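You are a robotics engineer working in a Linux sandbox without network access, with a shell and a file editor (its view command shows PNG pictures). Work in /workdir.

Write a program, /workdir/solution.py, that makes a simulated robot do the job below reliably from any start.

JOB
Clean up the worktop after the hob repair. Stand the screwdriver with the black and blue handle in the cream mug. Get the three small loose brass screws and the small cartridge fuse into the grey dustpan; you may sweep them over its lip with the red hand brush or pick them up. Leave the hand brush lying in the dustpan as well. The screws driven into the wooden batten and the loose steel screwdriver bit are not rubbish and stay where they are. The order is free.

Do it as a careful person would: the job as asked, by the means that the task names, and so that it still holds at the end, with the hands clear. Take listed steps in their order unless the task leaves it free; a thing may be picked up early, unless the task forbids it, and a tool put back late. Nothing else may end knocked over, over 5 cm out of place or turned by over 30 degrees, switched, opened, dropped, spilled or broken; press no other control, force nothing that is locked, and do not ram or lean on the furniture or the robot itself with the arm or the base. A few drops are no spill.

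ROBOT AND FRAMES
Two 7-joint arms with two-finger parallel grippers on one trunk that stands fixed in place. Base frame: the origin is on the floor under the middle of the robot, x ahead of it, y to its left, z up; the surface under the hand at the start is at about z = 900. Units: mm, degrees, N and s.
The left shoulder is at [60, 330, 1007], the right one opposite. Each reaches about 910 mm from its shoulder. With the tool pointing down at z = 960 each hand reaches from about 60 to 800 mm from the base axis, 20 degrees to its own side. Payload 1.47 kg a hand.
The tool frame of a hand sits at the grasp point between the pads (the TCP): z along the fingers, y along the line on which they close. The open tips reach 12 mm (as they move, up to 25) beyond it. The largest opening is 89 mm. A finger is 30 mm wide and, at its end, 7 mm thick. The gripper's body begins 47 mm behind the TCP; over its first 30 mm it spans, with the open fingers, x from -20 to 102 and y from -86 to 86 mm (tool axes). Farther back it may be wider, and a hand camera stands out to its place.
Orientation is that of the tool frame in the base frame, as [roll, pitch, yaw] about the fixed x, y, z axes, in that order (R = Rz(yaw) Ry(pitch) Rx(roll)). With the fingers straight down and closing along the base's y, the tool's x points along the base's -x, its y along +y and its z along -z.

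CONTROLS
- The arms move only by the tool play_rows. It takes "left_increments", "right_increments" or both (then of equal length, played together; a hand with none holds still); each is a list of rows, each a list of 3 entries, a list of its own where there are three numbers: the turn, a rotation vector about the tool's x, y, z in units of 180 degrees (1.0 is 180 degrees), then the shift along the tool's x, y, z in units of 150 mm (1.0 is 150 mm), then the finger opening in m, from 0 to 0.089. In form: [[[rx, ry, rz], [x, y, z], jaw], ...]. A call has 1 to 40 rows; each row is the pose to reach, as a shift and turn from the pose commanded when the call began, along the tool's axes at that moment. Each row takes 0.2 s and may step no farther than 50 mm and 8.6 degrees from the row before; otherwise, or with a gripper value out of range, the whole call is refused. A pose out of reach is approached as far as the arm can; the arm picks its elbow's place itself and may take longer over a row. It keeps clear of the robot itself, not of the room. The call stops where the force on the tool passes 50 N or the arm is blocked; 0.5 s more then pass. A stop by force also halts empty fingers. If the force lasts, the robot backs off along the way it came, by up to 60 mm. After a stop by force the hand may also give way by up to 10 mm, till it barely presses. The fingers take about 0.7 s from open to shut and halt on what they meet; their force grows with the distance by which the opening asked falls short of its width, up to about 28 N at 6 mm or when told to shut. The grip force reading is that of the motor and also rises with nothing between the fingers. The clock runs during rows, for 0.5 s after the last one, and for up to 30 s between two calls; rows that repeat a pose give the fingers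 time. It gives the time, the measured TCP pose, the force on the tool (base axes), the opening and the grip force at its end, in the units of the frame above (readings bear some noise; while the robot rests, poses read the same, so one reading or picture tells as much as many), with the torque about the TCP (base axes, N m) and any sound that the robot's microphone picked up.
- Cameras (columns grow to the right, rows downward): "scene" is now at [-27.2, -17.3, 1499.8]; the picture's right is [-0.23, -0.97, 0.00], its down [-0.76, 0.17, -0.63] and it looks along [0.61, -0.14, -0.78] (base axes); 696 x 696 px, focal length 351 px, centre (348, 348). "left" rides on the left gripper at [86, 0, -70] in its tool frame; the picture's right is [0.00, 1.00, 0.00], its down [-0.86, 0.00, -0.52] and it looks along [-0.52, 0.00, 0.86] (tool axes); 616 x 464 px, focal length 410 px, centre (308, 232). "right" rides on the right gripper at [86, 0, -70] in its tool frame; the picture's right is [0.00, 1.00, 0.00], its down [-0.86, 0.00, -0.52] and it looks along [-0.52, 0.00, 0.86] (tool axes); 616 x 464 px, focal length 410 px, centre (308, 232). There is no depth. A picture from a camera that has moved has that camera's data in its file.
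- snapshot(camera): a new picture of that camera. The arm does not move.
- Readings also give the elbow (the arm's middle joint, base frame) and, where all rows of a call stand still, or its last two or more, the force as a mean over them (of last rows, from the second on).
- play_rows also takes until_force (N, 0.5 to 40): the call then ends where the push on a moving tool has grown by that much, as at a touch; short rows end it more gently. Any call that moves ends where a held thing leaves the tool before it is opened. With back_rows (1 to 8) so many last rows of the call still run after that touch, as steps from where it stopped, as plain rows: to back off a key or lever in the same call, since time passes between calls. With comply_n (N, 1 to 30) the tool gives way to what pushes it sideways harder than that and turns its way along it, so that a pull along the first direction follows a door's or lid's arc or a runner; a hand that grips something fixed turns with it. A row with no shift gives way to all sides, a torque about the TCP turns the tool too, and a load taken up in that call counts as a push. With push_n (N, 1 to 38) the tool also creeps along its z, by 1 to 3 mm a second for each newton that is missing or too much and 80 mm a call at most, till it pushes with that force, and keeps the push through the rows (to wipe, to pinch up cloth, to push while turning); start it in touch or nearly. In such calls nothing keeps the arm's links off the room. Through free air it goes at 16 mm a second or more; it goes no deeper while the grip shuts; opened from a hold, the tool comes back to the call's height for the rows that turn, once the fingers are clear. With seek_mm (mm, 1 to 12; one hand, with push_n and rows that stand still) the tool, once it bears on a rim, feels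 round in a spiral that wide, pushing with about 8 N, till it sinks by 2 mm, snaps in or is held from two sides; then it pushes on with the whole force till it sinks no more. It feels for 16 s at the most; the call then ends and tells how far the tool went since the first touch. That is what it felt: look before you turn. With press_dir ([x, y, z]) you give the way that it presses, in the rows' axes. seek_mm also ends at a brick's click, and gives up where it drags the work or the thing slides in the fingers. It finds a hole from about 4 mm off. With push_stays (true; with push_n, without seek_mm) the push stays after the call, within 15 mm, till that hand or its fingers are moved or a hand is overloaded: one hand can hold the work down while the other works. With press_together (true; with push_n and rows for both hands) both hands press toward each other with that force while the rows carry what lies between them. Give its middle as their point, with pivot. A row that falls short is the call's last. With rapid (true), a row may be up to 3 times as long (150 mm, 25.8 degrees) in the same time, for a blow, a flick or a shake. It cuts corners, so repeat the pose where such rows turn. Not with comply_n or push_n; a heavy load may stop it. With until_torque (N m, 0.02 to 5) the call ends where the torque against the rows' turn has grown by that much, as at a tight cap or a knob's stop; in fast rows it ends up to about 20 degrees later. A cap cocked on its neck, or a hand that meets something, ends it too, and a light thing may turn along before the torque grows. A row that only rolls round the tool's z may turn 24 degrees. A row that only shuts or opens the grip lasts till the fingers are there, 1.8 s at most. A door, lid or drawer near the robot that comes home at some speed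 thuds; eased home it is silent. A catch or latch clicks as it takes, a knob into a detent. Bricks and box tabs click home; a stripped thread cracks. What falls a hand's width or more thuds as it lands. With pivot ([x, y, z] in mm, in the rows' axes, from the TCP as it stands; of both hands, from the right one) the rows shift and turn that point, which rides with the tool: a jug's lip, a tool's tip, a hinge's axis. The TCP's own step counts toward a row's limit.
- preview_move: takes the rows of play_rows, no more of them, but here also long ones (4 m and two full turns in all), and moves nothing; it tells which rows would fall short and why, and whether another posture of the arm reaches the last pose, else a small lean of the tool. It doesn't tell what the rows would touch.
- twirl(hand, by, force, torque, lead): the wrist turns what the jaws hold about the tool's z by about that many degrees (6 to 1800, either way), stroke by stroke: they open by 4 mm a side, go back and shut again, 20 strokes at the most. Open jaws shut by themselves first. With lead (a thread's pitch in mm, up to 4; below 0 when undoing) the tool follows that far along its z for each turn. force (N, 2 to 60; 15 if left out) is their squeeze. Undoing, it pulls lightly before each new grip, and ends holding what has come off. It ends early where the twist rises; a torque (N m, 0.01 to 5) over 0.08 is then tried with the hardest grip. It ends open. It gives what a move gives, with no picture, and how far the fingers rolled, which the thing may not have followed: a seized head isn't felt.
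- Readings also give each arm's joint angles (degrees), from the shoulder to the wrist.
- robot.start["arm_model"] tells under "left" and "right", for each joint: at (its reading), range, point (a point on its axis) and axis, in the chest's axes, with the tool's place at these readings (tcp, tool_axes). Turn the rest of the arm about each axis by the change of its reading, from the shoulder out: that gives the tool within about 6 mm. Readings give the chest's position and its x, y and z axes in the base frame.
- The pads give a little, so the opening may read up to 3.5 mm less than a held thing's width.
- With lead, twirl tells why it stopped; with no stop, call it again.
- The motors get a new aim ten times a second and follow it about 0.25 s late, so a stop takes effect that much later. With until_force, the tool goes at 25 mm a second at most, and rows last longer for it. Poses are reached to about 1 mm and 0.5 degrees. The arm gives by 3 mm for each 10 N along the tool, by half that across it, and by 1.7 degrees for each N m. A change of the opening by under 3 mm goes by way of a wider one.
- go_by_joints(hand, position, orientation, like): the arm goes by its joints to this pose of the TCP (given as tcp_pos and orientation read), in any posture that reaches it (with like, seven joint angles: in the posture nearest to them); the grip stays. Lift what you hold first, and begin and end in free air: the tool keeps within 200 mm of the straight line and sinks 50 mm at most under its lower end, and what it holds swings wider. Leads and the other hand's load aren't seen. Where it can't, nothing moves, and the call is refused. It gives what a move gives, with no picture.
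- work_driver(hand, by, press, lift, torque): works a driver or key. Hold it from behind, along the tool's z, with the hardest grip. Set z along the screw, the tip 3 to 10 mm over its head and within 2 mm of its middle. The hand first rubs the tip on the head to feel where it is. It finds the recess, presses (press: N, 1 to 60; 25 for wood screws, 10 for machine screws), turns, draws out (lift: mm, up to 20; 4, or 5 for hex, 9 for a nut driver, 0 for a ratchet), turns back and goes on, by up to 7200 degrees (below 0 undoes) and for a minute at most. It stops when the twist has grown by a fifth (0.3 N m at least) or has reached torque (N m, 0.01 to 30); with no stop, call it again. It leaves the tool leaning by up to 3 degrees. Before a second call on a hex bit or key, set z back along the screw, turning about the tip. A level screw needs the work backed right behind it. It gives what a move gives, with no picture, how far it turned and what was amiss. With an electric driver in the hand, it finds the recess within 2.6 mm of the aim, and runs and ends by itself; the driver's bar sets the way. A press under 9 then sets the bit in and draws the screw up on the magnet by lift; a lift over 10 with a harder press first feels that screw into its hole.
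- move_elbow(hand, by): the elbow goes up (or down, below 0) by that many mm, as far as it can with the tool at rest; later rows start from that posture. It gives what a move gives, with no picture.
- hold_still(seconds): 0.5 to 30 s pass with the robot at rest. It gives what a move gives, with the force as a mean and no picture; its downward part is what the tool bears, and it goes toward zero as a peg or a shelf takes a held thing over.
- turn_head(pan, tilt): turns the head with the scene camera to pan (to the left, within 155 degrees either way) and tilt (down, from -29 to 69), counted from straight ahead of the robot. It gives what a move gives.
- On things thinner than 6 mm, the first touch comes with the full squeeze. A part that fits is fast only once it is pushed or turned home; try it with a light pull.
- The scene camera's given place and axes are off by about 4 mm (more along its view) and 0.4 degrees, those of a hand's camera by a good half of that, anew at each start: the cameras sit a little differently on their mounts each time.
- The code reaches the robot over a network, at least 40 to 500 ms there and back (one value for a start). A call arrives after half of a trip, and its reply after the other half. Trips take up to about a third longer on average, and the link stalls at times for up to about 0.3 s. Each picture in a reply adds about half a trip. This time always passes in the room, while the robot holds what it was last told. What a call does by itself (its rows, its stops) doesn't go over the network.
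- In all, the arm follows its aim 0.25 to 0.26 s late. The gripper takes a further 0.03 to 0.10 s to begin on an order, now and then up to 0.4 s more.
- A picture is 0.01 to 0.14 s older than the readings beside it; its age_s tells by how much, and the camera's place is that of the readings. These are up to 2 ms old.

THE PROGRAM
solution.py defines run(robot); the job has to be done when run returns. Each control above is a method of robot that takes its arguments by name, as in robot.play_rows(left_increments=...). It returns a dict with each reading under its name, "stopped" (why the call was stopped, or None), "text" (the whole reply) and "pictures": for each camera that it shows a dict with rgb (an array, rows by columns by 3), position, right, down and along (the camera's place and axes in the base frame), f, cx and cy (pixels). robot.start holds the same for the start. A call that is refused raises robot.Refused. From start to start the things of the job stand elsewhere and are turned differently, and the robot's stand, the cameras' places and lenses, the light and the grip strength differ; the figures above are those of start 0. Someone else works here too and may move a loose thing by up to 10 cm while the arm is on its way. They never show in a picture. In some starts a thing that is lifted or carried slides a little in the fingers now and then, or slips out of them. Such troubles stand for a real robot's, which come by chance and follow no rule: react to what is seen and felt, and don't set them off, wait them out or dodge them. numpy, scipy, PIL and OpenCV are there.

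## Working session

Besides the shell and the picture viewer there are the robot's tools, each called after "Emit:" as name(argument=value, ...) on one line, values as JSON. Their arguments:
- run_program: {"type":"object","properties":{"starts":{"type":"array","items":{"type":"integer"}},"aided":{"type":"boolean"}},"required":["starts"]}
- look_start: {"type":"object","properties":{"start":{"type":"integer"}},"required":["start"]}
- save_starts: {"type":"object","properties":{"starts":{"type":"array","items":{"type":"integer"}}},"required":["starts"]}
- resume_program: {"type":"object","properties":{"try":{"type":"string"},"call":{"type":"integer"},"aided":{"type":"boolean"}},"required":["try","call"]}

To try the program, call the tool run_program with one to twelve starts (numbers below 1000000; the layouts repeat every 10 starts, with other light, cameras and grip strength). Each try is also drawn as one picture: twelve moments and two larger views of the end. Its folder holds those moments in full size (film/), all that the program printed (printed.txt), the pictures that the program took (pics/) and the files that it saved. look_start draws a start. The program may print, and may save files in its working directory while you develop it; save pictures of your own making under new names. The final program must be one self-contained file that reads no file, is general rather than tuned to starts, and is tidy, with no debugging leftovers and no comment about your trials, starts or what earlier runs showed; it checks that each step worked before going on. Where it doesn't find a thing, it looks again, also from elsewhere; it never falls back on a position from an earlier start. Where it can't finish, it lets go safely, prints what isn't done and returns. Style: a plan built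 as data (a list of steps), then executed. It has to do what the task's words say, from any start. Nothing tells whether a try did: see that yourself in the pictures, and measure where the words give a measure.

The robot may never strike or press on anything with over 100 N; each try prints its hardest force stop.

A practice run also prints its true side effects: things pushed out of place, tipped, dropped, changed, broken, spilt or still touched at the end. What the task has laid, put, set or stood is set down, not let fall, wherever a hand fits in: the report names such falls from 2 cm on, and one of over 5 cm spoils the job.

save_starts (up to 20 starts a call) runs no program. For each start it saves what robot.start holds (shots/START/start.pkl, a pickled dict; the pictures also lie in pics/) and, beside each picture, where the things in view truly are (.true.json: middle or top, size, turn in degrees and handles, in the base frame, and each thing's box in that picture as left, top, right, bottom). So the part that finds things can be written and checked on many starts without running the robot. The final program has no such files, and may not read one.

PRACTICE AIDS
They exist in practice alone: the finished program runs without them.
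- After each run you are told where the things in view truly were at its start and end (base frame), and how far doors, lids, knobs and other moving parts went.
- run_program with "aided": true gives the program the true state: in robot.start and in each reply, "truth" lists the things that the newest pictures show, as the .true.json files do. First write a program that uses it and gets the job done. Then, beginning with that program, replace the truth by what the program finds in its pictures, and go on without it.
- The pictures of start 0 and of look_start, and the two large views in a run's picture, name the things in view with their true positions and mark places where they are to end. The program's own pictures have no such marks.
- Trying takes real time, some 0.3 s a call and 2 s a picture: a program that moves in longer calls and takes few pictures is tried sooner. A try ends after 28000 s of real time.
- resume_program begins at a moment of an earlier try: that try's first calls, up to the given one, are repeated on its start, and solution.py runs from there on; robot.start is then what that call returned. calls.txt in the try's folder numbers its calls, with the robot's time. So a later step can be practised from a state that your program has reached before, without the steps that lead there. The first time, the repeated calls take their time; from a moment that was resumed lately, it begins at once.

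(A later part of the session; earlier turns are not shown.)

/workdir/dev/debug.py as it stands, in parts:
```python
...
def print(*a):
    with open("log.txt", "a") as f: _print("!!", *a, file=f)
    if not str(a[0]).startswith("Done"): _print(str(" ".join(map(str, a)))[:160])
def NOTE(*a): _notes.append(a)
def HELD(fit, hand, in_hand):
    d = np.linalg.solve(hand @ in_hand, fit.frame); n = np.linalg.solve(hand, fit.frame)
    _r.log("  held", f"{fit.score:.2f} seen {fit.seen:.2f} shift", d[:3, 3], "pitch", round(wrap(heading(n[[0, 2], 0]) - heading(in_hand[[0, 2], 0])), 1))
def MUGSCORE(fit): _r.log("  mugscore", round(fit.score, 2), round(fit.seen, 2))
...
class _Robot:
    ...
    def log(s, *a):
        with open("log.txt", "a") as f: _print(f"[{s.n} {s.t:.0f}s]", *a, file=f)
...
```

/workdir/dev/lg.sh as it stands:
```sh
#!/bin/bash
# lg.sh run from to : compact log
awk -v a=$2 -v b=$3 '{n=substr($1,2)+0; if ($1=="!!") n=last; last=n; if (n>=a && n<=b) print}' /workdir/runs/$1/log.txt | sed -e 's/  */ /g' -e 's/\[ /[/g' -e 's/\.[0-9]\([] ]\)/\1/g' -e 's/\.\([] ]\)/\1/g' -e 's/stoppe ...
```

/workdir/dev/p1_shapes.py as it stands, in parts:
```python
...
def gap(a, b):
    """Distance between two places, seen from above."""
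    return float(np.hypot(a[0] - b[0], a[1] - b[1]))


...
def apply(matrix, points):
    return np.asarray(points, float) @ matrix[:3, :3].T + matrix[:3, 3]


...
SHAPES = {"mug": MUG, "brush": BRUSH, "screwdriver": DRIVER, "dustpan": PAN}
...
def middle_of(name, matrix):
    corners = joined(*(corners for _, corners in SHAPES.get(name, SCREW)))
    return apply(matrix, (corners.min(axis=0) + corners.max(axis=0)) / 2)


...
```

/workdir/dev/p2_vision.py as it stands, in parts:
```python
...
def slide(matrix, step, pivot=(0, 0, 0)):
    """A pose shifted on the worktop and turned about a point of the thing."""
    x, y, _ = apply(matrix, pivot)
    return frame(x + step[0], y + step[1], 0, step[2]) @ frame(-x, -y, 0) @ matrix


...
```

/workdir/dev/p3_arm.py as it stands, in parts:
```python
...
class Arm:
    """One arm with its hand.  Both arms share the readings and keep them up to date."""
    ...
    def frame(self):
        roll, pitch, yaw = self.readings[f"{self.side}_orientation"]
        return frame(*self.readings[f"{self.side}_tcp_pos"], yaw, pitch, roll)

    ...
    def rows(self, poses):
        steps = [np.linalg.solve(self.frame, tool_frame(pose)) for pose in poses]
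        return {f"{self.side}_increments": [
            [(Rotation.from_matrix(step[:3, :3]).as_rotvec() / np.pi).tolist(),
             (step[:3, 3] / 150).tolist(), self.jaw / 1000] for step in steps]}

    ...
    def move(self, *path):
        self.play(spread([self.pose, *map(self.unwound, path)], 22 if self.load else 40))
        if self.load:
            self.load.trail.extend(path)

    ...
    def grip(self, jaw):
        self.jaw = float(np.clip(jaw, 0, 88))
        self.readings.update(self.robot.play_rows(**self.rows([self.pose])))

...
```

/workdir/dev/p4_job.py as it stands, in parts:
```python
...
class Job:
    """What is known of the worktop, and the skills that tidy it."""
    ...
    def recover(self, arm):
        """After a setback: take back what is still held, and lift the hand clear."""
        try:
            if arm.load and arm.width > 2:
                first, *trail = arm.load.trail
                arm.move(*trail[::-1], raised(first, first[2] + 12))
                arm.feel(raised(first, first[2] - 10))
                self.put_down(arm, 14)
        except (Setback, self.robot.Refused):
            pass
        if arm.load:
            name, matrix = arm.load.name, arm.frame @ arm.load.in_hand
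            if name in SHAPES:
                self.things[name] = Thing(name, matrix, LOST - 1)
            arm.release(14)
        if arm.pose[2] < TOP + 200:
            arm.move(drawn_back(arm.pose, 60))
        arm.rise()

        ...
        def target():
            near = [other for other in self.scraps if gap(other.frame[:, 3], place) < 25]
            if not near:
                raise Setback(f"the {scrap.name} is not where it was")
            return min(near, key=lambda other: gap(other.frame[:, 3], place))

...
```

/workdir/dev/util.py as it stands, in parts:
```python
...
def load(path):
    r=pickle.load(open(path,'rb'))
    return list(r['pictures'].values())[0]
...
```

```bash
cd /workdir/dev && cat > faults.py <<'EOF'

# ================= development only: injected faults
import os
_F = {"plan": [], "frozen": None, "slip": None}
def _take(kind, name):
    for f in _F["plan"]:
        if f[0] == kind and f[1] == name and not f[-1].get("done"):
            if f[-1].get("skip", 0) > 0: f[-1]["skip"] -= 1; return None
            f[-1]["done"] = True; _r.log("  FAULT", *f[:-1]); print("FAULT", *f[:-1]); return f
def _kind(n): return n if n in SHAPES else "scrap"
def _shift(t, d): return t._replace(frame=slide(t.frame, d, apply(np.linalg.inv(t.frame), middle_of(t.name, t.frame))))
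_fls = Job.find_loose_scrap
def _fls2(self):
    s = _fls(self); f = s and _take("stale", "scrap")
    if f:
        n = _shift(s, f[2]); self.scraps = [n if x is s else x for x in self.scraps]; return n
    return s
Job.find_loose_scrap = _fls2
_ap = Job.approach
def _ap2(self, arm, target, grips, hover):
    t = target()
    if t.name in SHAPES:
        f = _take("stale", t.name)
        if f: self.things[t.name] = _shift(t, f[2])
    thing, way = _ap(self, arm, target, grips, hover)
    f = _take("late", _kind(thing.name))
    if f:
        way = way._replace(pose=way.pose + (*f[2][:2], 0, 0, 0), thing=frame(*f[2][:2], 0) @ way.thing); arm.move(hover(way.pose))
        n = thing._replace(frame=frame(*f[2][:2], 0) @ thing.frame)
        if thing.name in SHAPES: self.things[thing.name] = n
        else: self.scraps = [n if x is thing else x for x in self.scraps]
        thing = n
    return thing, way
Job.approach = _ap2
_tr = Job.track
def _tr2(self, whole, name):
    z = _F["frozen"]
    if z and z[0] == name:
        arm = [a for a in self.arms if a.load]
        if arm and gap(arm[0].pose, z[1]) > z[2]: return
        _F["frozen"] = None; _r.log("  thawed")
    return _tr(self, whole, name)
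Job.track = _tr2
_ca = Job.carry
def _ca2(self, arm, vessel, spots, above):
    k = _kind(arm.load.name)
    f = _take("vessel", k)
    if f:
        self.things[vessel] = t = _shift(self.things[vessel], f[2])
        _F["frozen"] = (vessel, apply(t.frame, (140 * (vessel == "dustpan"), 0, 0)), f[3])
    f = _take("slip", k)
    _F["slip"] = f and (f[2], apply(self.things[vessel].frame, (0, 0, 0)), vessel)
    try: return _ca(self, arm, vessel, spots, above)
    finally: _F["slip"] = None
Job.carry = _ca2
_pl = Arm.play
def _pl2(self, poses, **o):
    s = _F["slip"]
    if s and self.load:
        dist = (lambda p: gap(p, s[1])) if s[2] == "mug" else (lambda p: p[1] - s[1][1])
        i = next((i for i, p in enumerate(poses) if dist(p) < s[0]), None)
        if i is not None:
            _F["slip"] = None
            _pl(self, poses[:i + 1]); _r.log("  dropping at", self.pose)
            self.jaw = self.width + 25; self.readings.update(self.robot.play_rows(**self.rows([self.pose] * 2))); self.jaw = 0
            poses = [self.pose] * 2
    return _pl(self, poses, **o)
Arm.play = _pl2
_run2 = run
def run(robot):
    key = round(robot.start["left_tcp_pos"][0] * 10 + robot.start["right_tcp_pos"][1])
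    print("cwd", os.getcwd(), key)
    try:
        plans = eval(open("/workdir/dev/plans.txt").read())
        import re; n = int(re.findall(r"\d+", os.getcwd())[-1])
        _F["plan"] = [(*f, {}) if not isinstance(f[-1], dict) else f for f in plans.get(n, [])]
    except Exception as e: print("no plan", repr(e))
    _run2(robot)
EOF
cat > plans.txt <<'EOF'
{200: [("slip","scrap",60),("slip","scrap",-15,{"skip":1}),("slip","brush",120),("slip","screwdriver",170)],
 201: [("stale","scrap",(60,50,0)),("late","scrap",(-30,25,0),{"skip":1}),("vessel","scrap",(40,-60,0),110,{"skip":2}),("stale","brush",(30,-80,15)),("stale","screwdriver",(-30,-80,-20)),("vessel","screwdriver",(60,-60,0),80)]}
EOF
cat > build.sh <<'EOF'
#!/bin/bash
cd /workdir/dev
P="p1_shapes.py p2_vision.py p3_arm.py p4_job.py"
if [ "$1" = final ]; then cat $P | grep -vE '^ *(NOTE|HELD|MUGSCORE)\(' > ../solution.py
elif [ "$1" = faults ]; then cat $P debug.py faults.py > ../solution.py
else cat $P debug.py > ../solution.py; fi
python3 -c "import sys; sys.path.insert(0,'/workdir'); import solution"; wc -l ../solution.py
EOF
python3 - <<'EOF'
def sub(f,a,b):
    s=open(f).read(); assert s.count(a)==1,(f,a,s.count(a)); open(f,'w').write(s.replace(a,b))
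sub('p4_job.py','''        try:
            if arm.load and arm.width > 2:''','''        try:
            if arm.load:
                arm.grip(0)
            if arm.load and arm.width > 2:''')
EOF
./build.sh faults
```

```text
1292 ../solution.py
```

Emit:
run_program(starts=[200,201], aided=true)

```text
start 200: the program ran to its end; ended at 432 s after 270 calls; force stops 0; side effects: none; picture: runs/012_start200/film.png
truly, at the start (base frame, mm): bit screwdriver middle [622.0, 303.0, 914.0], turned 108.0 degrees; mug top [503.0, 93.0, 907.0], turned -109.0 degrees; case screw middle [444.0, -106.0, 904.0], turned -50.0 degrees; dustpan middle [440.0, -428.0, 932.0], turned 90.0 degrees; case screw middle [505.0, -60.0, 904.0], turned -90.0 degrees; case screw middle [425.0, -20.0, 904.0], turned -90.0 degrees; 13 amp fuse middle [507.0, -140.0, 903.0], turned -90.0 degrees; hand brush middle [340.0, 41.0, 939.0], turned -90.0 degrees; mug middle [497.0, 76.0, 947.0], turned -109.0 degrees; black lead plug middle [673.0, 82.0, 943.0], turned -90.0 degrees; red lead plug middle [673.0, 58.0, 943.0], turned -90.0 degrees
truly, at the end (base frame, mm): bit screwdriver middle [505.0, 74.0, 993.0], turned 163.0 degrees; dustpan middle [440.0, -428.0, 932.0], turned 90.0 degrees; case screw middle [369.0, -428.0, 907.0], turned 56.0 degrees; case screw middle [418.0, -426.0, 907.0], turned 174.0 degrees; hand brush middle [481.0, -345.0, 928.0], turned -163.0 degrees
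truly, parts that move: meter dial turns from 0 (shut) to 165 (open) degrees: 0 at the start, 0 to 0 on the way, 0 at the end; top tool drawer slides from 0 (shut) to 420 (open) mm: 0 at the start, 0 to 0 on the way, 0 at the end; second tool drawer slides from 0 (shut) to 420 (open) mm: 0 at the start, 0 to 0 on the way, 0 at the end; slim cupboard door turns from 0 (shut) to 100 (open) degrees: 0 at the start, 0 to 0 on the way, 0 at the end
cwd /workdir/runs/012_start200 3447
FAULT slip scrap 60
Setback: the fuse slipped from the fingers
FAULT slip scrap -15
Setback: the fuse slipped from the fingers
Setback: the fuse slipped from the fingers
Setback: the fuse slipped from the fingers
FAULT slip brush 120
Setback: the brush slipped from the fingers
FAULT slip screwdriver 170
Setback: the screwdriver slipped from the fingers
END calls 270 time 431.7 cpu 71

start 201: the program ran to its end; ended at 327 s after 221 calls; force stops 0; side effects: none; picture: runs/012_start201/film.png
truly, at the start (base frame, mm): bit screwdriver middle [622.0, 303.0, 914.0], turned 108.0 degrees; mug top [470.0, 126.0, 907.0], turned 17.0 degrees; case screw middle [444.0, -106.0, 904.0], turned -50.0 degrees; dustpan middle [440.0, -428.0, 932.0], turned 90.0 degrees; case screw middle [505.0, -60.0, 904.0], turned -90.0 degrees; case screw middle [425.0, -20.0, 904.0], turned -90.0 degrees; 13 amp fuse middle [507.0, -140.0, 903.0], turned -90.0 degrees; hand brush middle [362.0, 61.0, 939.0], turned 86.0 degrees; mug middle [487.0, 131.0, 947.0], turned 17.0 degrees; black test lead middle [657.0, -48.0, 905.0]; red test probe middle [717.0, -160.0, 907.0], turned -90.0 degrees; black test probe middle [717.0, -184.0, 907.0], turned -90.0 degrees; red test lead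 middle [692.0, -48.0, 905.0]
truly, at the end (base frame, mm): bit screwdriver middle [472.0, 107.0, 993.0], turned 151.0 degrees; dustpan middle [440.0, -428.0, 932.0], turned 90.0 degrees; case screw middle [374.0, -430.0, 907.0], turned 177.0 degrees; case screw middle [415.0, -430.0, 907.0], turned 178.0 degrees; hand brush middle [387.0, -371.0, 943.0], turned 1.0 degrees
truly, parts that move: meter dial turns from 0 (shut) to 165 (open) degrees: 0 at the start, 0 to 0 on the way, 0 at the end; top tool drawer slides from 0 (shut) to 420 (open) mm: 0 at the start, 0 to 0 on the way, 0 at the end; second tool drawer slides from 0 (shut) to 420 (open) mm: 0 at the start, 0 to 0 on the way, 0 at the end
cwd /workdir/runs/012_start201 2715
FAULT stale scrap (60, 50, 0)
Setback: the fuse is not where it was
FAULT late scrap (-30, 25, 0)
Setback: the fingers missed the fuse
Setback: the fuse is not where it was
FAULT vessel scrap (40, -60, 0) 110
FAULT stale brush (30, -80, 15)
FAULT stale screwdriver (-30, -80, -20)
FAULT vessel screwdriver (60, -60, 0) 80
END calls 221 time 327.4 cpu 56
```

```bash
cd /workdir/dev && ./lg.sh 012_start200 12 75 150 | grep -v "choose\|look scene" | sed -e 's/ q \[[^]]*\]//' -e 's/mug\[.*pan\[[^]]*\][-0-9b]*//' | head -90
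```

```text
[12 31s] rows right 6 [370 -356 1194] [179 -30 0] w 88 
[13 31s] look right  s[442 -104] f[508 -136] s[424 -17] s[504 -57]
[15 36s] rows right 10 [510 -136 1037] [180 -0 -0] w 30 
[16 36s] look right  s[504 -57] f[508 -138] s[442 -104] s[424 -17]
[18 42s] rows right 21 [507 -138 931] [180 -0 -0] w 30 
[19 44s] rows right 11 [508 -138 925 ] [180 -0 -0] w 30  TOUCH 
[20 46s] rows right 1 [508 -138 925] [180 -0 -0] w 6 
[21 46s] rows right 1 [508 -138 940] [180 -0 -0] w 6 
[21 46s] TRUTH 13 amp fuse [508 -139 919] -90 88
[21 46s] FAULT slip scrap 60
!! FAULT slip scrap 60
[24 49s] rows right 5 [479 -198 942] [-179 -0 -19] w 6 
[24 49s] TRUTH 13 amp fuse [480 -198 920] -108 88
[24 49s] dropping at [479 -198 942 -19 0]
[25 50s] rows right 2 [479 -198 941] [-180 -0 -19] w 30 
[25 50s] TRUTH 13 amp fuse [484 -205 903] -111 90
[26 52s] rows right 2 [480 -198 941] [-180 -0 -19] w 0 
!! Setback: the fuse slipped from the fingers
[26 52s] == recover
[26 52s] == recover
[27 52s] rows right 1 [480 -198 941] [-180 -0 -19] w 0 
[28 54s] rows right 1 [480 -198 941] [-180 -0 -19] w 13 
[29 54s] rows right 2 [481 -197 1000] [-180 -0 -19] w 13 
[30 56s] rows right 6 [479 -198 1211] [-179 -0 -19] w 13 
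[32 59s] rows right 8 [443 -105 1034] [-179 0 37] w 30 
[33 59s] look right  s[423 -16] s[443 -105] f[486 -203] s[504 -57]
[35 65s] rows right 21 [443 -104 932] [-180 0 39] w 30 
[36 67s] rows right 12 [443 -104 924] [-180 0 39] w 30  TOUCH 
[37 68s] rows right 1 [443 -104 925] [-180 0 39] w 9 
[38 69s] rows right 1 [442 -104 940] [-180 0 39] w 9 
[38 69s] TRUTH case screw [442 -105 919] -52 78
[41 73s] rows right 7 [465 -217 941] [179 0 56] w 9 
[41 73s] TRUTH case screw [466 -218 920] -34 78
[43 76s] rows right 7 [490 -330 942] [180 -0 74] w 9 
[43 76s] TRUTH case screw [490 -331 921] -16 79
[45 78s] rows right 6 [508 -426 943] [180 0 89] w 9 
[45 78s] TRUTH case screw [509 -427 922] -1 78
[47 80s] rows right 2 [509 -426 938 ] [-180 0 90] w 9 
[47 80s] TRUTH case screw [510 -427 916] -1 78
[48 83s] rows right 13 [508 -425 928] [-180 0 90] w 9  TOUCH 
[48 83s] TRUTH case screw [509 -427 907] -1 78
[49 84s] rows right 1 [508 -425 930] [179 0 90] w 9 
[50 85s] rows right 1 [508 -425 930] [179 0 90] w 21 
[50 85s] TRUTH case screw [513 -427 907] -11 79
[51 86s] rows right 3 [508 -426 1050] [179 0 90] w 21 
[52 86s] look right  s[512 -426] s[423 -16] f[486 -203] s[504 -57]
[54 91s] rows right 16 [487 -202 1034] [179 0 -21] w 30 
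[55 91s] look right  f[485 -204] s[512 -426] s[423 -16] s[504 -57]
[57 97s] rows right 21 [485 -204 933] [179 0 -20] w 30 
[58 99s] rows right 12 [485 -203 925] [179 0 -20] w 30  TOUCH 
[59 101s] rows right 1 [485 -203 925] [-179 0 -20] w 6 
[60 102s] rows right 1 [485 -203 941] [179 0 -20] w 6 
[60 102s] TRUTH 13 amp fuse [484 -204 919] -111 91
[60 102s] FAULT slip scrap -15
!! FAULT slip scrap -15
[63 105s] rows right 7 [444 -281 941] [179 0 -45 ] w 6 
[63 105s] TRUTH 13 amp fuse [444 -281 920] -135 91
[63 105s] dropping at [444 -281 941 -45 -0 ]
[64 106s] rows right 2 [445 -281 941] [179 0 -45 ] w 31 
[64 106s] TRUTH 13 amp fuse [446 -280 907] -144 95
[65 107s] rows right 2 [446 -281 941] [179 0 -45 ] w 0 
!! Setback: the fuse slipped from the fingers
[65 107s] == recover
[65 107s] == recover
[66 108s] rows right 1 [446 -281 941] [179 0 -45 ] w 0 
[67 109s] rows right 1 [446 -281 941] [-179 0 -45 ] w 14 
[68 110s] rows right 2 [445 -281 1001] [-179 -0 -45 ] w 14 
[69 112s] rows right 6 [447 -282 1209] [-179 -0 -45 ] w 14 
[71 115s] rows right 8 [502 -57 1036] [179 0 -6] w 29 
[72 115s] look right  s[504 -59 ] s[512 -426] s[423 -16]
[74 118s] rows right 2 [504 -58 1034] [-179 -0 -1] w 29 
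[75 122s] rows right 21 [504 -58 932] [-180 -0 -1] w 29 
```

View /workdir/runs/012_start200/film.png

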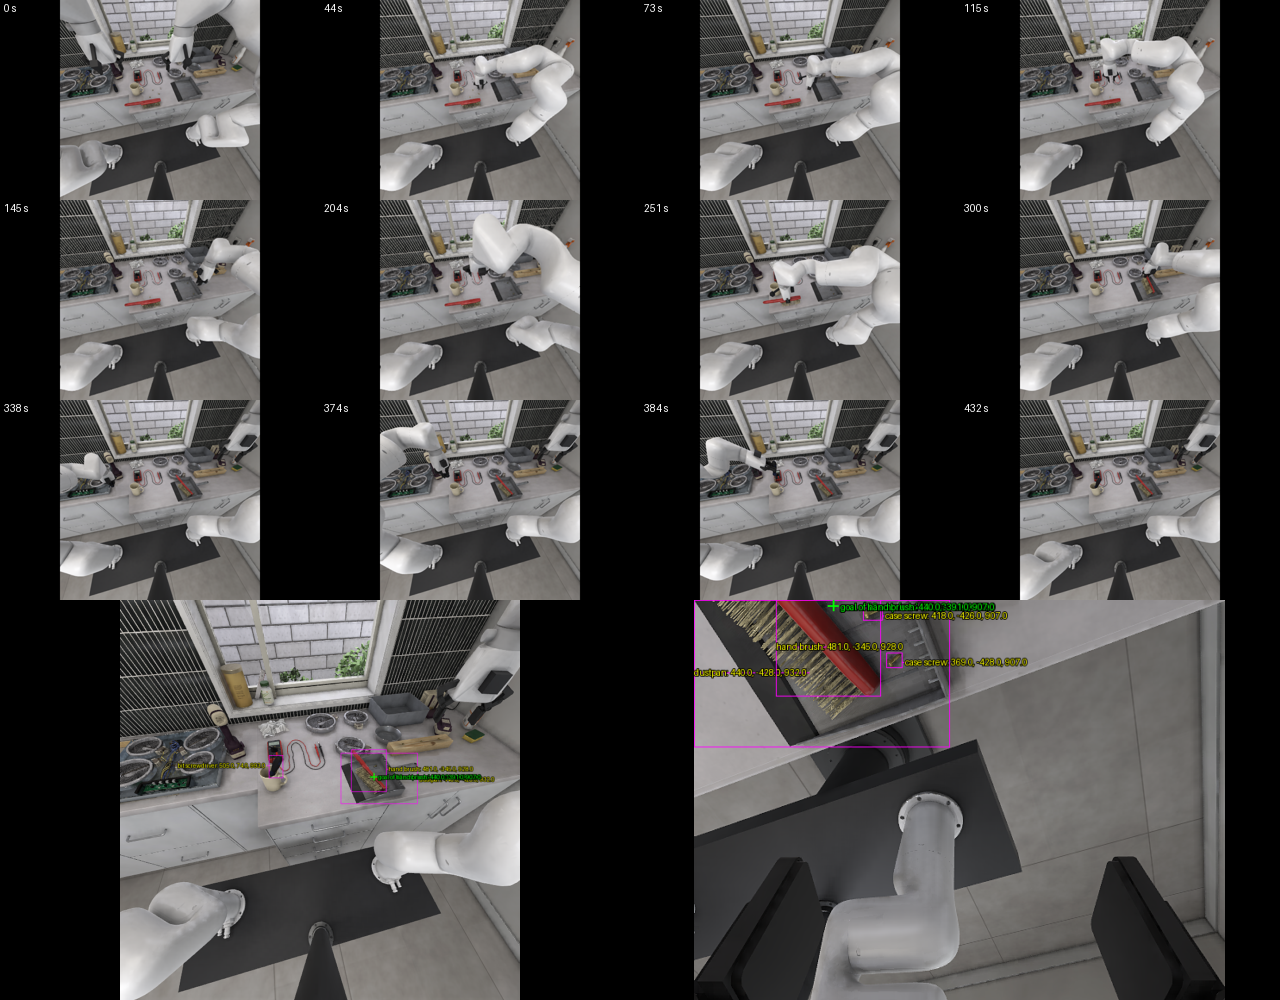

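```bash
cd /workdir/dev && cat > lg.sh <<'EOF'
#!/bin/bash
# lg.sh run from to [width]: compact log
awk -v a=$2 -v b=$3 '{n=substr($1,2)+0; if ($1=="!!") n=last; last=n; if (n>=a && n<=b) print}' /workdir/runs/$1/log.txt | grep -v "== recover\|  FAULT" | { [ -n "$ALL" ] && cat || grep -v "look scene"; } | sed -e 's/  */ /g' -e 's/\[ /[/g' -e 's/\.[0-9]\([] ]\)/\1/g' -e 's/\.\([] ]\)/\1/g' -e 's/stopped in row [0-9]* (\(left\|right\) hand)://' -e 's/screwdriver/drv/g; s/dustpan/pan/g' -e 's/ q \[[^]]*\]//' -e 's/^\[\([0-9]*\) [0-9]*s\]/\1/' -e 's/rows \(.\)[a-z]*/\1/' | cut -c1-${4:-170}
EOF
./lg.sh 012_start200 108 150 | sed 's/mug\[.*pan\[[^]]*\][-0-9b]*//'; grep -n "brush" ../runs/012_start200/log.txt | grep "TRUTH\|!!\|==" | cut -c1-100
```

```text
109 r 2 [418 -425 937] [179 -0 -90 ] w 9 
109 TRUTH case screw [418 -426 916] 177 78
110 r 13 [418 -426 928] [180 0 -90 ] w 9  TOUCH 
110 TRUTH case screw [418 -426 907] 177 78
111 r 1 [418 -425 930] [-179 0 -90 ] w 9 
112 r 1 [418 -427 930] [-179 0 -90 ] w 21 
113 r 3 [418 -427 1050] [-179 0 -90 ] w 21 
114 look right  s[366 -426] s[417 -424] s[516 -428]
115 r 14 [373 -95 1194] [179 -30 0] w 88 
116 look right  f[448 -281] s[366 -426] s[417 -424] s[516 -428]
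117 choose [448 -281 924 324 0 ] jaw 30 cost 0.0
118 r 8 [446 -282 1037] [179 0 -35] w 29 
119 look right  s[417 -425] f[444 -277] s[366 -426] s[516 -428]
120 choose [444 -277 924 324 0 ] jaw 30 cost 0.0
121 r 2 [446 -276 1034] [-179 0 -35] w 29 
122 r 21 [444 -278 932] [179 -0 -35] w 29 
123 r 12 [444 -278 932] [179 -0 -35] w 30  TOUCH 
124 r 1 [444 -278 933] [-179 -0 -35] w 4 
125 r 1 [444 -278 948] [-179 0 -35] w 0  the held thing left the tool; the commanded pose is now the measured one 
125 TRUTH 13 amp fuse [468 -246 903] 60 90
!! Setback: the fuse slipped from the fingers
126 r 1 [444 -278 948] [-179 0 -35] w 0 
127 r 1 [444 -278 948] [179 -0 -35] w 14 
128 r 2 [442 -276 1008] [179 -0 -35] w 14 
129 r 6 [443 -279 1208] [-179 -0 -35] w 14 
130 r 8 [372 -95 1195] [179 -30 0] w 87 
131 look right  f[471 -246] s[417 -425] s[366 -426] s[516 -428]
132 choose [471 -246 924 330 0 ] jaw 30 cost 0.0
133 r 8 [471 -244 1036] [-179 0 -29] w 29 
134 look right  f[469 -246 ] s[417 -425] s[366 -426] s[516 -428]
135 choose [469 -246 924 329 0 ] jaw 30 cost 0.0
136 r 21 [469 -246 932] [179 -0 -30 ] w 29 
137 r 11 [470 -247 927] [-179 0 -30 ] w 29  TOUCH 
138 r 1 [470 -247 927] [-179 0 -30 ] w 5 
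139 r 1 [469 -247 943] [-179 0 -30 ] w 5 
139 TRUTH 13 amp fuse [468 -246 919] 60 90
141 choose [456 -429 930 -89 0 ] jaw 17 cost 3.0
142 r 8 [463 -338 945] [-180 0 -59] w 5 
142 TRUTH 13 amp fuse [463 -336 921] 30 90
144 r 8 [462 -347 944] [179 0 -62] w 0  the held thing left the tool; the commanded pose is now the measured one 
144 TRUTH 13 amp fuse [479 -330 907] -150 90
!! Setback: the fuse slipped from the fingers
145 r 1 [462 -346 944] [179 0 -62] w 0 
146 r 1 [462 -346 944] [179 0 -62] w 13 
147 r 2 [462 -346 1004] [-179 0 -62] w 13 
148 r 6 [462 -346 1210] [179 0 -62] w 13 
149 r 10 [363 -97 1195] [179 -31 0] w 87 
150 look right  f[482 -333] s[417 -425] s[366 -426] s[516 -428]
150 == inspect brush
12:[7 20s] == inspect brush
205:[150 232s] == inspect brush
215:[159 250s]     TRUTH hand brush [342.  40. 971.] -90.0 0
217:!! FAULT slip brush 120
221:[162 254s]     TRUTH hand brush [372. -86. 972.] -90.0 1
224:[164 256s]     TRUTH hand brush [ 375. -101.  969.] -90.0 0
227:[165 257s]     TRUTH hand brush [381. -51. 918.] -78.0 91
229:!! Setback: the brush slipped from the fingers
236:[170 264s] == inspect brush
245:[178 283s]     TRUTH hand brush [386. -51. 918.] -73.0 90
247:[179 284s]     TRUTH hand brush [386. -51. 950.] -73.0 90
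251:[182 290s]     TRUTH hand brush [ 448. -179.  966.] -92.0 90
254:[184 294s]     TRUTH hand brush [ 466. -265.  976.] -120.0 90
257:[186 297s]     TRUTH hand brush [ 469. -318.  981.] -147.0 89
260:[188 300s]     TRUTH hand brush [ 483. -374.  989.] -175.0 89
263:[190 302s]     TRUTH hand brush [ 484. -373.  979.] -175.0 89
265:[191 306s]     TRUTH hand brush [ 484. -374.  957.] -175.0 89
267:[192 307s]     TRUTH hand brush [ 481. -345.  928.] -163.0 77
269:[193 308s] == inspect brush
366:[262 416s] == inspect brush
380:!! Done: the brush lying in the dustpan
```

```bash
cd /workdir/dev && ALL=1 ./lg.sh 012_start201 14 215 | grep -E "!!|thawed|choose|TRUTH (mug|pan)|==|mugscore" | cut -c1-100 | head -70; ALL=1 ./lg.sh 012_start201 186 206 | sed 's/pan\[.*//'
```

```text
!! FAULT stale scrap (60, 50, 0)
15 choose [569 -91 924 359 0 ] jaw 30 cost 0.0
!! Setback: the fuse is not where it was
20 choose [443 -110 924 37 0 ] jaw 30 cost 0.0
23 choose [443 -106 924 38 0 ] jaw 30 cost 0.0
30 choose [511 -428 928 90 0 ] jaw 21 cost 2.6
43 choose [507 -138 924 359 0 ] jaw 30 cost 0.0
46 choose [507 -139 924 360 0 ] jaw 30 cost 0.0
!! FAULT late scrap (-30, 25, 0)
!! Setback: the fingers missed the fuse
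54 choose [477 -114 924 360 0 ] jaw 30 cost 0.0
!! Setback: the fuse is not where it was
59 choose [503 -60 924 356 0 ] jaw 30 cost 0.0
62 choose [504 -59 924 359 0 ] jaw 30 cost 0.0
69 choose [375 -429 928 -89 0 ] jaw 21 cost 4.5
82 choose [424 -21 924 352 0 ] jaw 30 cost 0.0
85 choose [423 -19 924 359 0 ] jaw 30 cost 0.0
!! FAULT vessel scrap (40, -60, 0) 110
92 choose [415 -489 928 -89 0 ] jaw 21 cost 4.4
98 thawed
99 choose [414 -428 928 -90 0 ] jaw 21 cost 1.1
107 == inspect pan
110 choose [508 -141 924 374 0 ] jaw 30 cost 7.5
113 choose [507 -139 924 15 0 ] jaw 30 cost 7.5
119 choose [466 -429 928 90 0 ] jaw 18 cost 3.7
131 == inspect brush
!! FAULT stale brush (30, -80, 15)
134 choose [384 20 960 101 0 ] jaw 62 cost 0.0
137 choose [364 99 960 86 0 ] jaw 62 cost 6.0
140 choose [365 98 960 86 0 ] jaw 62 cost 6.0
145 choose [422 -369 963 0 -0 ] jaw 52 cost 8.5
157 == inspect brush
159 == inspect mug
163 == inspect drv
!! FAULT stale drv (-30, -80, -20)
166 choose [567 225 926 -1 0 ] jaw 54 cost 32
169 choose [582 289 930 18 20 ] jaw 54 cost 0
172 choose [584 289 930 18 20 ] jaw 54 cost 0
!! FAULT vessel drv (60, -60, 0) 80
178 choose [530 64 1045 90 -56 ] jaw 54 cost 14.0
184 thawed
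185 choose [466 122 1045 90 -56 ] jaw 54 cost 14.0
195 choose [466 122 1044 90 -51] jaw 54 cost 14.0
201 mugscore 0.81 0.4
204 == inspect drv
206 == take_stock
209 == inspect drv
211 == inspect mug
213 == inspect brush
186 l 8 [523 119 1127] [179 16 52] w 31 
186 TRUTH bit drv [537 139 1090] 134 128
188 held 0.92 seen 1.00 shift [-2 0 -6] pitch 2.9
188 look scene mug[483 130]19b15 
189 l 8 [494 105 1146] [-180 36 71] w 31 
189 TRUTH bit drv [496 115 1103] 149 148
191 held 0.91 seen 1.00 shift [-2 -0 -5] pitch 2.4
191 look scene mug[484 129]18b15 
192 l 8 [467 90 1169] [179 55 89] w 31 
192 TRUTH bit drv [467 85 1126] 166 168
194 held 0.91 seen 1.00 shift [-3 0 -10] pitch 4.5
194 look scene mug[483 128]14b15 
195 choose [466 122 1044 90 -51] jaw 54 cost 14.0
196 l 2 [466 91 1169] [-179 51 90] w 31 
196 TRUTH bit drv [465 89 1125] 166 163
198 held 0.91 seen 1.00 shift [0 -0 1] pitch -0.8
198 look scene mug[483 128]14b15 
199 l 23 [465 117 1058] [179 51 89] w 31 
199 TRUTH bit drv [466 115 1014] 166 163
200 l 20 [465 119 1047 ] [-179 51 90] w 31  TOUCH 
200 TRUTH bit drv [465 117 1003] 166 164
201 mugscore 0.81 0.4
202 l 1 [465 119 1047] [179 51 89] w 55 
202 TRUTH bit drv [472 107 993] 151 149
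203 l 2 [464 175 1089] [179 51 89] w 55 
204 l 3 [466 177 1210] [180 51 90 ] w 55 
204 == inspect drv
205 l 18 [397 113 1196] [179 -30 -0] w 87 
206 look left mug[487 131]17b4 
206 == take_stock
```

```bash
cd /workdir/dev && cat > plans.txt <<'EOF'
{202: [("vessel","scrap",(0,95,0),-1),("vessel","brush",(0,80,0),-1),("vessel","screwdriver",(-70,-20,0),-1)],
 203: [("vessel","scrap",(80,0,0),-1,{"skip":1}),("slip","brush",0),("slip","screwdriver",70)],
 204: [("late","brush",(60,20,0)),("vessel","brush",(-70,0,0),-1),("late","screwdriver",(-10,-40,0)),("vessel","screwdriver",(20,-35,0),-1)],
 205: [("slip","brush",-60),("slip","screwdriver",38),("slip","scrap",-60,{"skip":2})]}
EOF
sed -i '/print("cwd"/d' faults.py; sed -i 's/; print("FAULT", \*f\[:-1\])/; print("F", *f[:2])/' faults.py; ./build.sh faults
```

```text
1291 ../solution.py
```

Emit:
run_program(starts=[202,203,204,205], aided=true)

```text
start 202: the program ran to its end; ended at 1616 s after 746 calls; force stops 0; side effects: none; picture: runs/013_start202/film.png
truly, at the start (base frame, mm): bit screwdriver middle [572.0, 353.0, 914.0], turned 108.0 degrees; case screw middle [394.0, -56.0, 904.0], turned -50.0 degrees; dustpan middle [390.0, -378.0, 932.0], turned 90.0 degrees; case screw middle [455.0, -10.0, 904.0], turned -90.0 degrees; case screw middle [375.0, 30.0, 904.0], turned -90.0 degrees; 13 amp fuse middle [457.0, -90.0, 903.0], turned -90.0 degrees; hand brush middle [311.0, -29.0, 939.0], turned -98.0 degrees; mug middle [460.0, 166.0, 947.0], turned -104.0 degrees; black lead plug middle [623.0, 132.0, 943.0], turned -90.0 degrees; red lead plug middle [623.0, 108.0, 943.0], turned -90.0 degrees; meter dial middle [678.0, 120.0, 939.0], turned to 0.0 degrees (shut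 0.0, open 165.0); black test lead middle [607.0, 2.0, 905.0]; impact driver middle [740.0, 334.0, 1039.0], turned -67.0 degrees; multimeter middle [690.0, 120.0, 919.0], turned -90.0 degrees; red test lead middle [642.0, 2.0, 905.0]
truly, at the end (base frame, mm): bit screwdriver middle [467.0, 165.0, 992.0], turned 168.0 degrees; dustpan middle [390.0, -378.0, 932.0], turned 90.0 degrees; case screw middle [319.0, -384.0, 907.0], turned 177.0 degrees; case screw middle [365.0, -384.0, 907.0], turned 179.0 degrees; 13 amp fuse middle [319.0, -283.0, 907.0], turned -1.0 degrees; hand brush middle [439.0, -124.0, 932.0], turned 178.0 degrees; support batten middle [555.0, -680.0, 922.0], turned -90.0 degrees
truly, parts that move: meter dial turns from 0 (shut) to 165 (open) degrees: 0 at the start, 0 to 0 on the way, 0 at the end; top tool drawer slides from 0 (shut) to 420 (open) mm: 0 at the start, 0 to 0 on the way, 0 at the end; second tool drawer slides from 0 (shut) to 420 (open) mm: 0 at the start, 0 to 0 on the way, 0 at the end; spare battery release button turns from 0 (shut) to 14 (open) degrees: -0 at the start, -0 to -0 on the way, -0 at the end
F vessel scrap
F vessel brush
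Setback: the brush was not found
Setback: the brush was not found
Setback: the brush was not found
Setback: the brush was not found
F vessel screwdriver
Setback: the screwdriver met something, but the mug is not around it
Setback: the brush was not found
Setback: the brush was not found
Setback: the brush was not found
Setback: the brush was not found
Setback: the brush was not found
Setback: the brush was not found
Setback: the brush was not found
Setback: the brush was not found
Setback: the brush was not found
Setback: the brush was not found
Setback: the brush was not found
NOT done: the brush lying in the dustpan
END calls 746 time 1615.7 cpu 339

start 203: the program ran to its end; ended at 1806 s after 902 calls; force stops 0; side effects: screwdriver on the floor; bit cross on the floor; picture: runs/013_start203/film.png
truly, at the start (base frame, mm): bit screwdriver middle [672.0, 353.0, 914.0], turned 108.0 degrees; case screw middle [494.0, -56.0, 904.0], turned -50.0 degrees; dustpan middle [490.0, -378.0, 932.0], turned 90.0 degrees; case screw middle [555.0, -10.0, 904.0], turned -90.0 degrees; case screw middle [475.0, 30.0, 904.0], turned -90.0 degrees; 13 amp fuse middle [557.0, -90.0, 903.0], turned -90.0 degrees; hand brush middle [390.0, 91.0, 939.0], turned -90.0 degrees
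truly, at the end (base frame, mm): bit screwdriver middle [294.0, 455.0, 15.0], turned -48.0 degrees; dustpan middle [502.0, -380.0, 932.0], turned 90.0 degrees; 13 amp fuse middle [440.0, -379.0, 906.0], turned 1.0 degrees; hand brush middle [524.0, -184.0, 933.0], turned -90.0 degrees
truly, parts that move: meter dial turns from 0 (shut) to 165 (open) degrees: 0 at the start, 0 to 0 on the way, 0 at the end; top tool drawer slides from 0 (shut) to 420 (open) mm: 0 at the start, 0 to 0 on the way, 0 at the end; second tool drawer slides from 0 (shut) to 420 (open) mm: 0 at the start, 0 to 0 on the way, 0 at the end; spare battery release button turns from 0 (shut) to 14 (open) degrees: -0 at the start, -0 to -0 on the way, -0 at the end
F vessel scrap
F slip brush
Setback: the brush slipped from the fingers
Setback: the brush was not found
Setback: the brush was not found
Setback: the brush was not found
F slip screwdriver
Setback: the screwdriver slipped from the fingers
Setback: the screwdriver is not where it was
Setback: the screwdriver is not where it was
Setback: there is no room for the hand
Setback: the brush was not found
Setback: the brush was not found
Setback: the brush was not found
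Setback: the brush was not found
Setback: the brush was not found
Setback: there is no room for the hand
Setback: the screwdriver is not where it was
Setback: there is no room for the hand
Setback: the screwdriver is not where it was
Setback: the brush was not found
Setback: the brush was not found
Setback: the brush was not found
Setback: the brush was not found
Setback: the brush was not found
Setback: the screwdriver is not where it was
Setback: there is no room for the hand
Setback: there is no room for the hand
Setback: the screwdriver was not found
Setback: the brush was not found
NOT done: the brush lying in the dustpan
NOT done: the screwdriver standing in the mug
END calls 902 time 1805.9 cpu 553

start 204: the program ran to its end; ended at 440 s after 276 calls; force stops 0; side effects: none; picture: runs/013_start204/film.png
truly, at the start (base frame, mm): bit screwdriver middle [622.0, 303.0, 914.0], turned 108.0 degrees; mug top [437.0, 111.0, 907.0], turned -49.0 degrees; case screw middle [444.0, -107.0, 904.0], turned -50.0 degrees; dustpan middle [440.0, -428.0, 932.0], turned 90.0 degrees; case screw middle [505.0, -60.0, 904.0], turned -90.0 degrees; case screw middle [425.0, -20.0, 904.0], turned -90.0 degrees; 13 amp fuse middle [507.0, -140.0, 903.0], turned -90.0 degrees; hand brush middle [340.0, 41.0, 939.0], turned -90.0 degrees; mug middle [449.0, 97.0, 947.0], turned -49.0 degrees; black lead plug middle [673.0, 82.0, 943.0], turned -90.0 degrees; red lead plug middle [673.0, 58.0, 943.0], turned -90.0 degrees
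truly, at the end (base frame, mm): bit screwdriver middle [432.0, 94.0, 993.0], turned -178.0 degrees; dustpan middle [441.0, -428.0, 932.0], turned 90.0 degrees; case screw middle [416.0, -434.0, 907.0], turned -174.0 degrees; 13 amp fuse middle [372.0, -432.0, 906.0], turned -180.0 degrees; hand brush middle [486.0, -375.0, 943.0], turned 178.0 degrees
truly, parts that move: meter dial turns from 0 (shut) to 165 (open) degrees: 0 at the start, 0 to 0 on the way, 0 at the end; top tool drawer slides from 0 (shut) to 420 (open) mm: 0 at the start, 0 to 0 on the way, 0 at the end; second tool drawer slides from 0 (shut) to 420 (open) mm: 0 at the start, 0 to 0 on the way, 0 at the end
F late brush
Setback: the fingers met something on their way to the brush
F vessel brush
Setback: the right hand did not touch down where it should have
F late screwdriver
Setback: the fingers met something on their way to the screwdriver
F vessel screwdriver
Setback: the screwdriver did not go into the mug
END calls 276 time 439.5 cpu 66

start 205: the program ran to its end; ended at 585 s after 277 calls; force stops 0; side effects: none; picture: runs/013_start205/film.png
truly, at the start (base frame, mm): bit screwdriver middle [672.0, 253.0, 914.0], turned 108.0 degrees; case screw middle [494.0, -156.0, 904.0], turned -50.0 degrees; dustpan middle [490.0, -478.0, 932.0], turned 90.0 degrees; case screw middle [555.0, -110.0, 904.0], turned -90.0 degrees; case screw middle [475.0, -70.0, 904.0], turned -90.0 degrees; 13 amp fuse middle [557.0, -190.0, 903.0], turned -90.0 degrees; hand brush middle [379.0, 18.0, 939.0], turned -82.0 degrees; mug middle [538.0, 40.0, 947.0], turned -141.0 degrees
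truly, at the end (base frame, mm): bit screwdriver middle [563.0, 126.0, 915.0], turned 123.0 degrees; mug top [552.0, 51.0, 907.0], turned -141.0 degrees; dustpan middle [491.0, -479.0, 932.0], turned 90.0 degrees; 13 amp fuse middle [421.0, -480.0, 906.0], turned 180.0 degrees; hand brush middle [548.0, -403.0, 932.0], turned 179.0 degrees
truly, parts that move: meter dial turns from 0 (shut) to 165 (open) degrees: 0 at the start, 0 to 0 on the way, 0 at the end; top tool drawer slides from 0 (shut) to 420 (open) mm: 0 at the start, 0 to 0 on the way, 0 at the end; second tool drawer slides from 0 (shut) to 420 (open) mm: 0 at the start, 0 to 0 on the way, 0 at the end
F slip scrap
Setback: the screw slipped from the fingers
F slip brush
Setback: the brush slipped from the fingers
F slip screwdriver
Setback: the screwdriver slipped from the fingers
Setback: there is no room for the hand
Setback: there is no room for the hand
Setback: there is no room for the hand
Setback: there is no room for the hand
Setback: there is no room for the hand
Setback: there is no room for the hand
Setback: there is no room for the hand
Setback: there is no room for the hand
Setback: there is no room for the hand
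Setback: there is no room for the hand
Setback: there is no room for the hand
NOT done: the screwdriver standing in the mug
END calls 277 time 584.9 cpu 99
```

```bash
cd /workdir/dev && for r in 202 203 205; do grep -E "TRUTH (hand brush|bit screw|mug)|!! (F|Setback: the (brush|screwdriver) s)|dropping" ../runs/013_start$r/log.txt | sed 's/  */ /g' | cut -c1-75 | tail -n 24 | paste - - | sed 's/TRUTH//g;s/bit screwdriver/drv/g;s/hand brush/br/g'; grep -A6 -E "Setback: the (brush|screwdriver) slipped|vessel brush" ../runs/013_start$r/log.txt >/dev/null; echo; done; for r in 202 203 205; do grep -A3 "== inspect \(brush\|screw\)" ../runs/013_start$r/log.txt | grep -E "inspect (brush|screw)" | head -8 | awk '{printf "%s %s; ", $1,$5}'; echo; done
```

```text
[126 229s]  br [ 441. -224. 943.] -180.0 7	[127 230s]  br [ 439. -124. 932.] 178.0 176
[272 564s]  drv [575. 350. 914.] 109.0 92	[273 566s]  drv [575. 349. 982.] 109.0 92
!! F vessel screwdriver	[277 571s]  drv [ 505. 247. 1068.] 109.0 92
[280 576s]  drv [ 471. 226. 1078.] 123.0 113	[283 580s]  drv [ 436. 195. 1090.] 137.0 135
[286 584s]  drv [ 412. 160. 1104.] 151.0 153	[289 588s]  drv [ 391. 122. 1123.] 165.0 172
[296 598s]  drv [ 393. 154. 1015.] 165.0 167	[297 602s]  drv [392. 155. 997.] 165.0 167
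[300 613s]  drv [ 519. 271. 1046.] 109.0 92	[301 615s]  drv [578. 353. 926.] 109.0 92
[302 618s]  drv [576. 349. 915.] 109.0 92	[317 647s]  drv [578. 346. 983.] 111.0 92
[321 651s]  drv [ 539. 254. 1070.] 111.0 92	[324 655s]  drv [ 521. 240. 1075.] 124.0 111
[327 659s]  drv [ 495. 213. 1088.] 137.0 130	[330 663s]  drv [ 473. 181. 1106.] 151.0 149
[333 667s]  drv [ 463. 142. 1127.] 166.0 168	[336 674s]  drv [ 463. 169. 1016.] 166.0 168
[337 677s]  drv [ 463. 171. 1004.] 166.0 168	[339 680s]  drv [467. 165. 992.] 168.0 148

!! F vessel scrap	[119 193s]  br [388. 91. 971.] -90.0 0
!! F slip brush	[122 199s]  br [417. -65. 973.] -90.0 0
[124 201s]  br [ 441. -183. 972.] -90.0 0	[124 201s] dropping at [ 440.6 -222.9 992.4 89.8 0.1]
[125 202s]  br [ 497. -183. 936.] -88.0 135	[126 204s]  br [ 524. -184. 933.] -90.0 177
!! Setback: the brush slipped from the fingers	[230 412s]  drv [673. 352. 983.] 110.0 92
!! F slip screwdriver	[234 416s]  drv [ 614. 242. 1051.] 110.0 92
[237 420s]  drv [ 573. 191. 1077.] 120.0 108	[240 423s]  drv [ 551. 167. 1083.] 130.0 122
[240 423s] dropping at [ 531.8 144.9 1118.3 46.7 -9.8]	[241 424s]  drv [569. 242. 917.] 101.0 88
[242 425s]  drv [403. 268. 28.] -75.0 86	!! Setback: the screwdriver slipped from the fingers
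[243 426s]  drv [362. 363. 15.] -60.0 92	[244 426s]  drv [325. 420. 15.] 126.0 92
[245 428s]  drv [295. 455. 15.] -48.0 92	

!! F slip brush	[118 246s]  br [409. -99. 990.] -83.0 1
[120 249s]  br [ 450. -208. 988.] -94.0 0	[122 253s]  br [ 488. -277. 990.] -124.0 0
[124 257s]  br [ 518. -353. 990.] -154.0 0	[124 257s] dropping at [ 481.8 -371.4 1011.3 25.8 -0.1]
[125 259s]  br [ 461. -272. 918.] 173.0 90	!! Setback: the brush slipped from the fingers
[139 292s]  br [ 461. -267. 918.] 167.0 90	[140 294s]  br [ 459. -268. 948.] 168.0 89
[143 300s]  br [ 552. -283. 956.] 170.0 89	[145 304s]  br [ 547. -411. 970.] 175.0 88
[147 306s]  br [ 543. -412. 963.] 175.0 88	[148 309s]  br [ 543. -411. 959.] 176.0 89
[149 310s]  br [ 548. -403. 932.] 179.0 89	[165 349s]  drv [673. 253. 984.] 109.0 91
!! F slip screwdriver	[169 354s]  drv [ 631. 145. 1071.] 109.0 92
[172 359s]  drv [ 607. 124. 1076.] 121.0 110	[175 364s]  drv [ 561. 108. 1085.] 133.0 127
[175 364s] dropping at [ 544.7 87.2 1122.9 51.6 -15.4]	[176 366s]  drv [557. 135. 919.] 122.0 90
[177 367s]  drv [563. 126. 915.] 123.0 92	!! Setback: the screwdriver slipped from the fingers

[3 screwdriver; [7 brush; [106 brush; [127 brush; [160 brush; [194 brush; [228 brush; [264 screwdriver; 
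[3 screwdriver; [7 brush; [106 brush; [130 brush; [159 brush; [189 brush; [221 screwdriver; [247 screwdriver; 
[4 screwdriver; [8 brush; [106 brush; [130 brush; [150 brush; [154 screwdriver; [182 screwdriver; [187 screwdriver; 
```

```bash
cd /workdir/dev && ./lg.sh 013_start203 247 300 | grep -E "look|choose|!!" | sed 's/pan\[[^]]*\][-0-9b]*//; s/ [sf]\[.*//' | head -16; python3 rp.py 013_start202:130m 013_start203:132m 013_start205:186m
```

```text
247 look left mug[486 111]87b3  brush[545 -192]-95b80 drv[554 168]46b199
249 look left mug[488 112]86b4  brush[545 -192]-95b80 drv[554 168]46b199
251 look left mug[488 112]86b4  brush[545 -192]-95b80 drv[696 527]5b99
253 look left mug[488 112]86b4  brush[545 -192]-95b80 drv[523 359]-36b11
255 look left mug[488 112]86b4  brush[545 -192]-95b80 drv[523 359]-36b200
257 look left mug[488 112]86b4  brush[545 -192]-95b80 drv[250 406 ]-91b8
258 choose [250 454 930 -90 20 ] jaw 54 cost 0
260 look left mug[488 112]86b4  brush[545 -192]-95b80 drv[218 338]-64b83
!! Setback: the drv is not where it was
264 look left mug[486 111]87b3  brush[545 -192]-95b80 drv[218 338]-64b83
266 look left mug[486 111]87b3  brush[545 -192]-95b80 drv[218 338]-64b83
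268 look left mug[486 111]87b3  brush[545 -192]-95b80 drv[696 524]2b99
270 look left mug[486 111]87b3  brush[545 -192]-95b80 drv[696 524]2b99
272 look left mug[486 111]87b3  brush[545 -192]-95b80 drv[248 395]-91b8
273 choose [249 443 930 -90 20 ] jaw 54 cost 0
275 look left mug[486 111]87b3  brush[545 -192]-95b80 drv[248 395]-91b200Traceback (most recent call last):
  File "/workdir/dev/rp.py", line 29, in <module>
    for n in ns.split(','): ims.append(draw(*get(L(run,n.rstrip('m'))),masks=n.endswith('m')))
                                             ~~~^^^^^^^^^^^^^^^^^^^^^^
  File "/workdir/dev/rp.py", line 9, in get
    d=pickle.load(open(f,'rb')); p=dict(d['picture']); p['rgb']=cv2.imdecode(d['png'],1)
                  ~~~~^^^^^^^^
FileNotFoundError: [Errno 2] No such file or directory: '/workdir/runs/013_start202/look130.pkl'
```

```bash
cd /workdir/runs; ls 013_start202 | grep look1[23] | tr '\n' ' '; ls 013_start203 | grep "look1[23]\|look2[4-7]" | tr '\n' ' '; ls 013_start205 | grep look1[89] | tr '\n' ' '
```

```text
look121.pkl look123.pkl look129.pkl look131.pkl look133.pkl look135.pkl look137.pkl look120.pkl look123.pkl look132.pkl look134.pkl look136.pkl look138.pkl look247.pkl look249.pkl look251.pkl look253.pkl look255.pkl look257.pkl look260.pkl look264.pkl look266.pkl look268.pkl look270.pkl look272.pkl look275.pkl look279.pkl look182.pkl look184.pkl look187.pkl look189.pkl look192.pkl look194.pkl look197.pkl look199.pkl 
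```

```bash
cd /workdir/dev && python3 rp.py 013_start202:129 013_start203:132,253,257 013_start205:184,187
```

```text
(no output)
```

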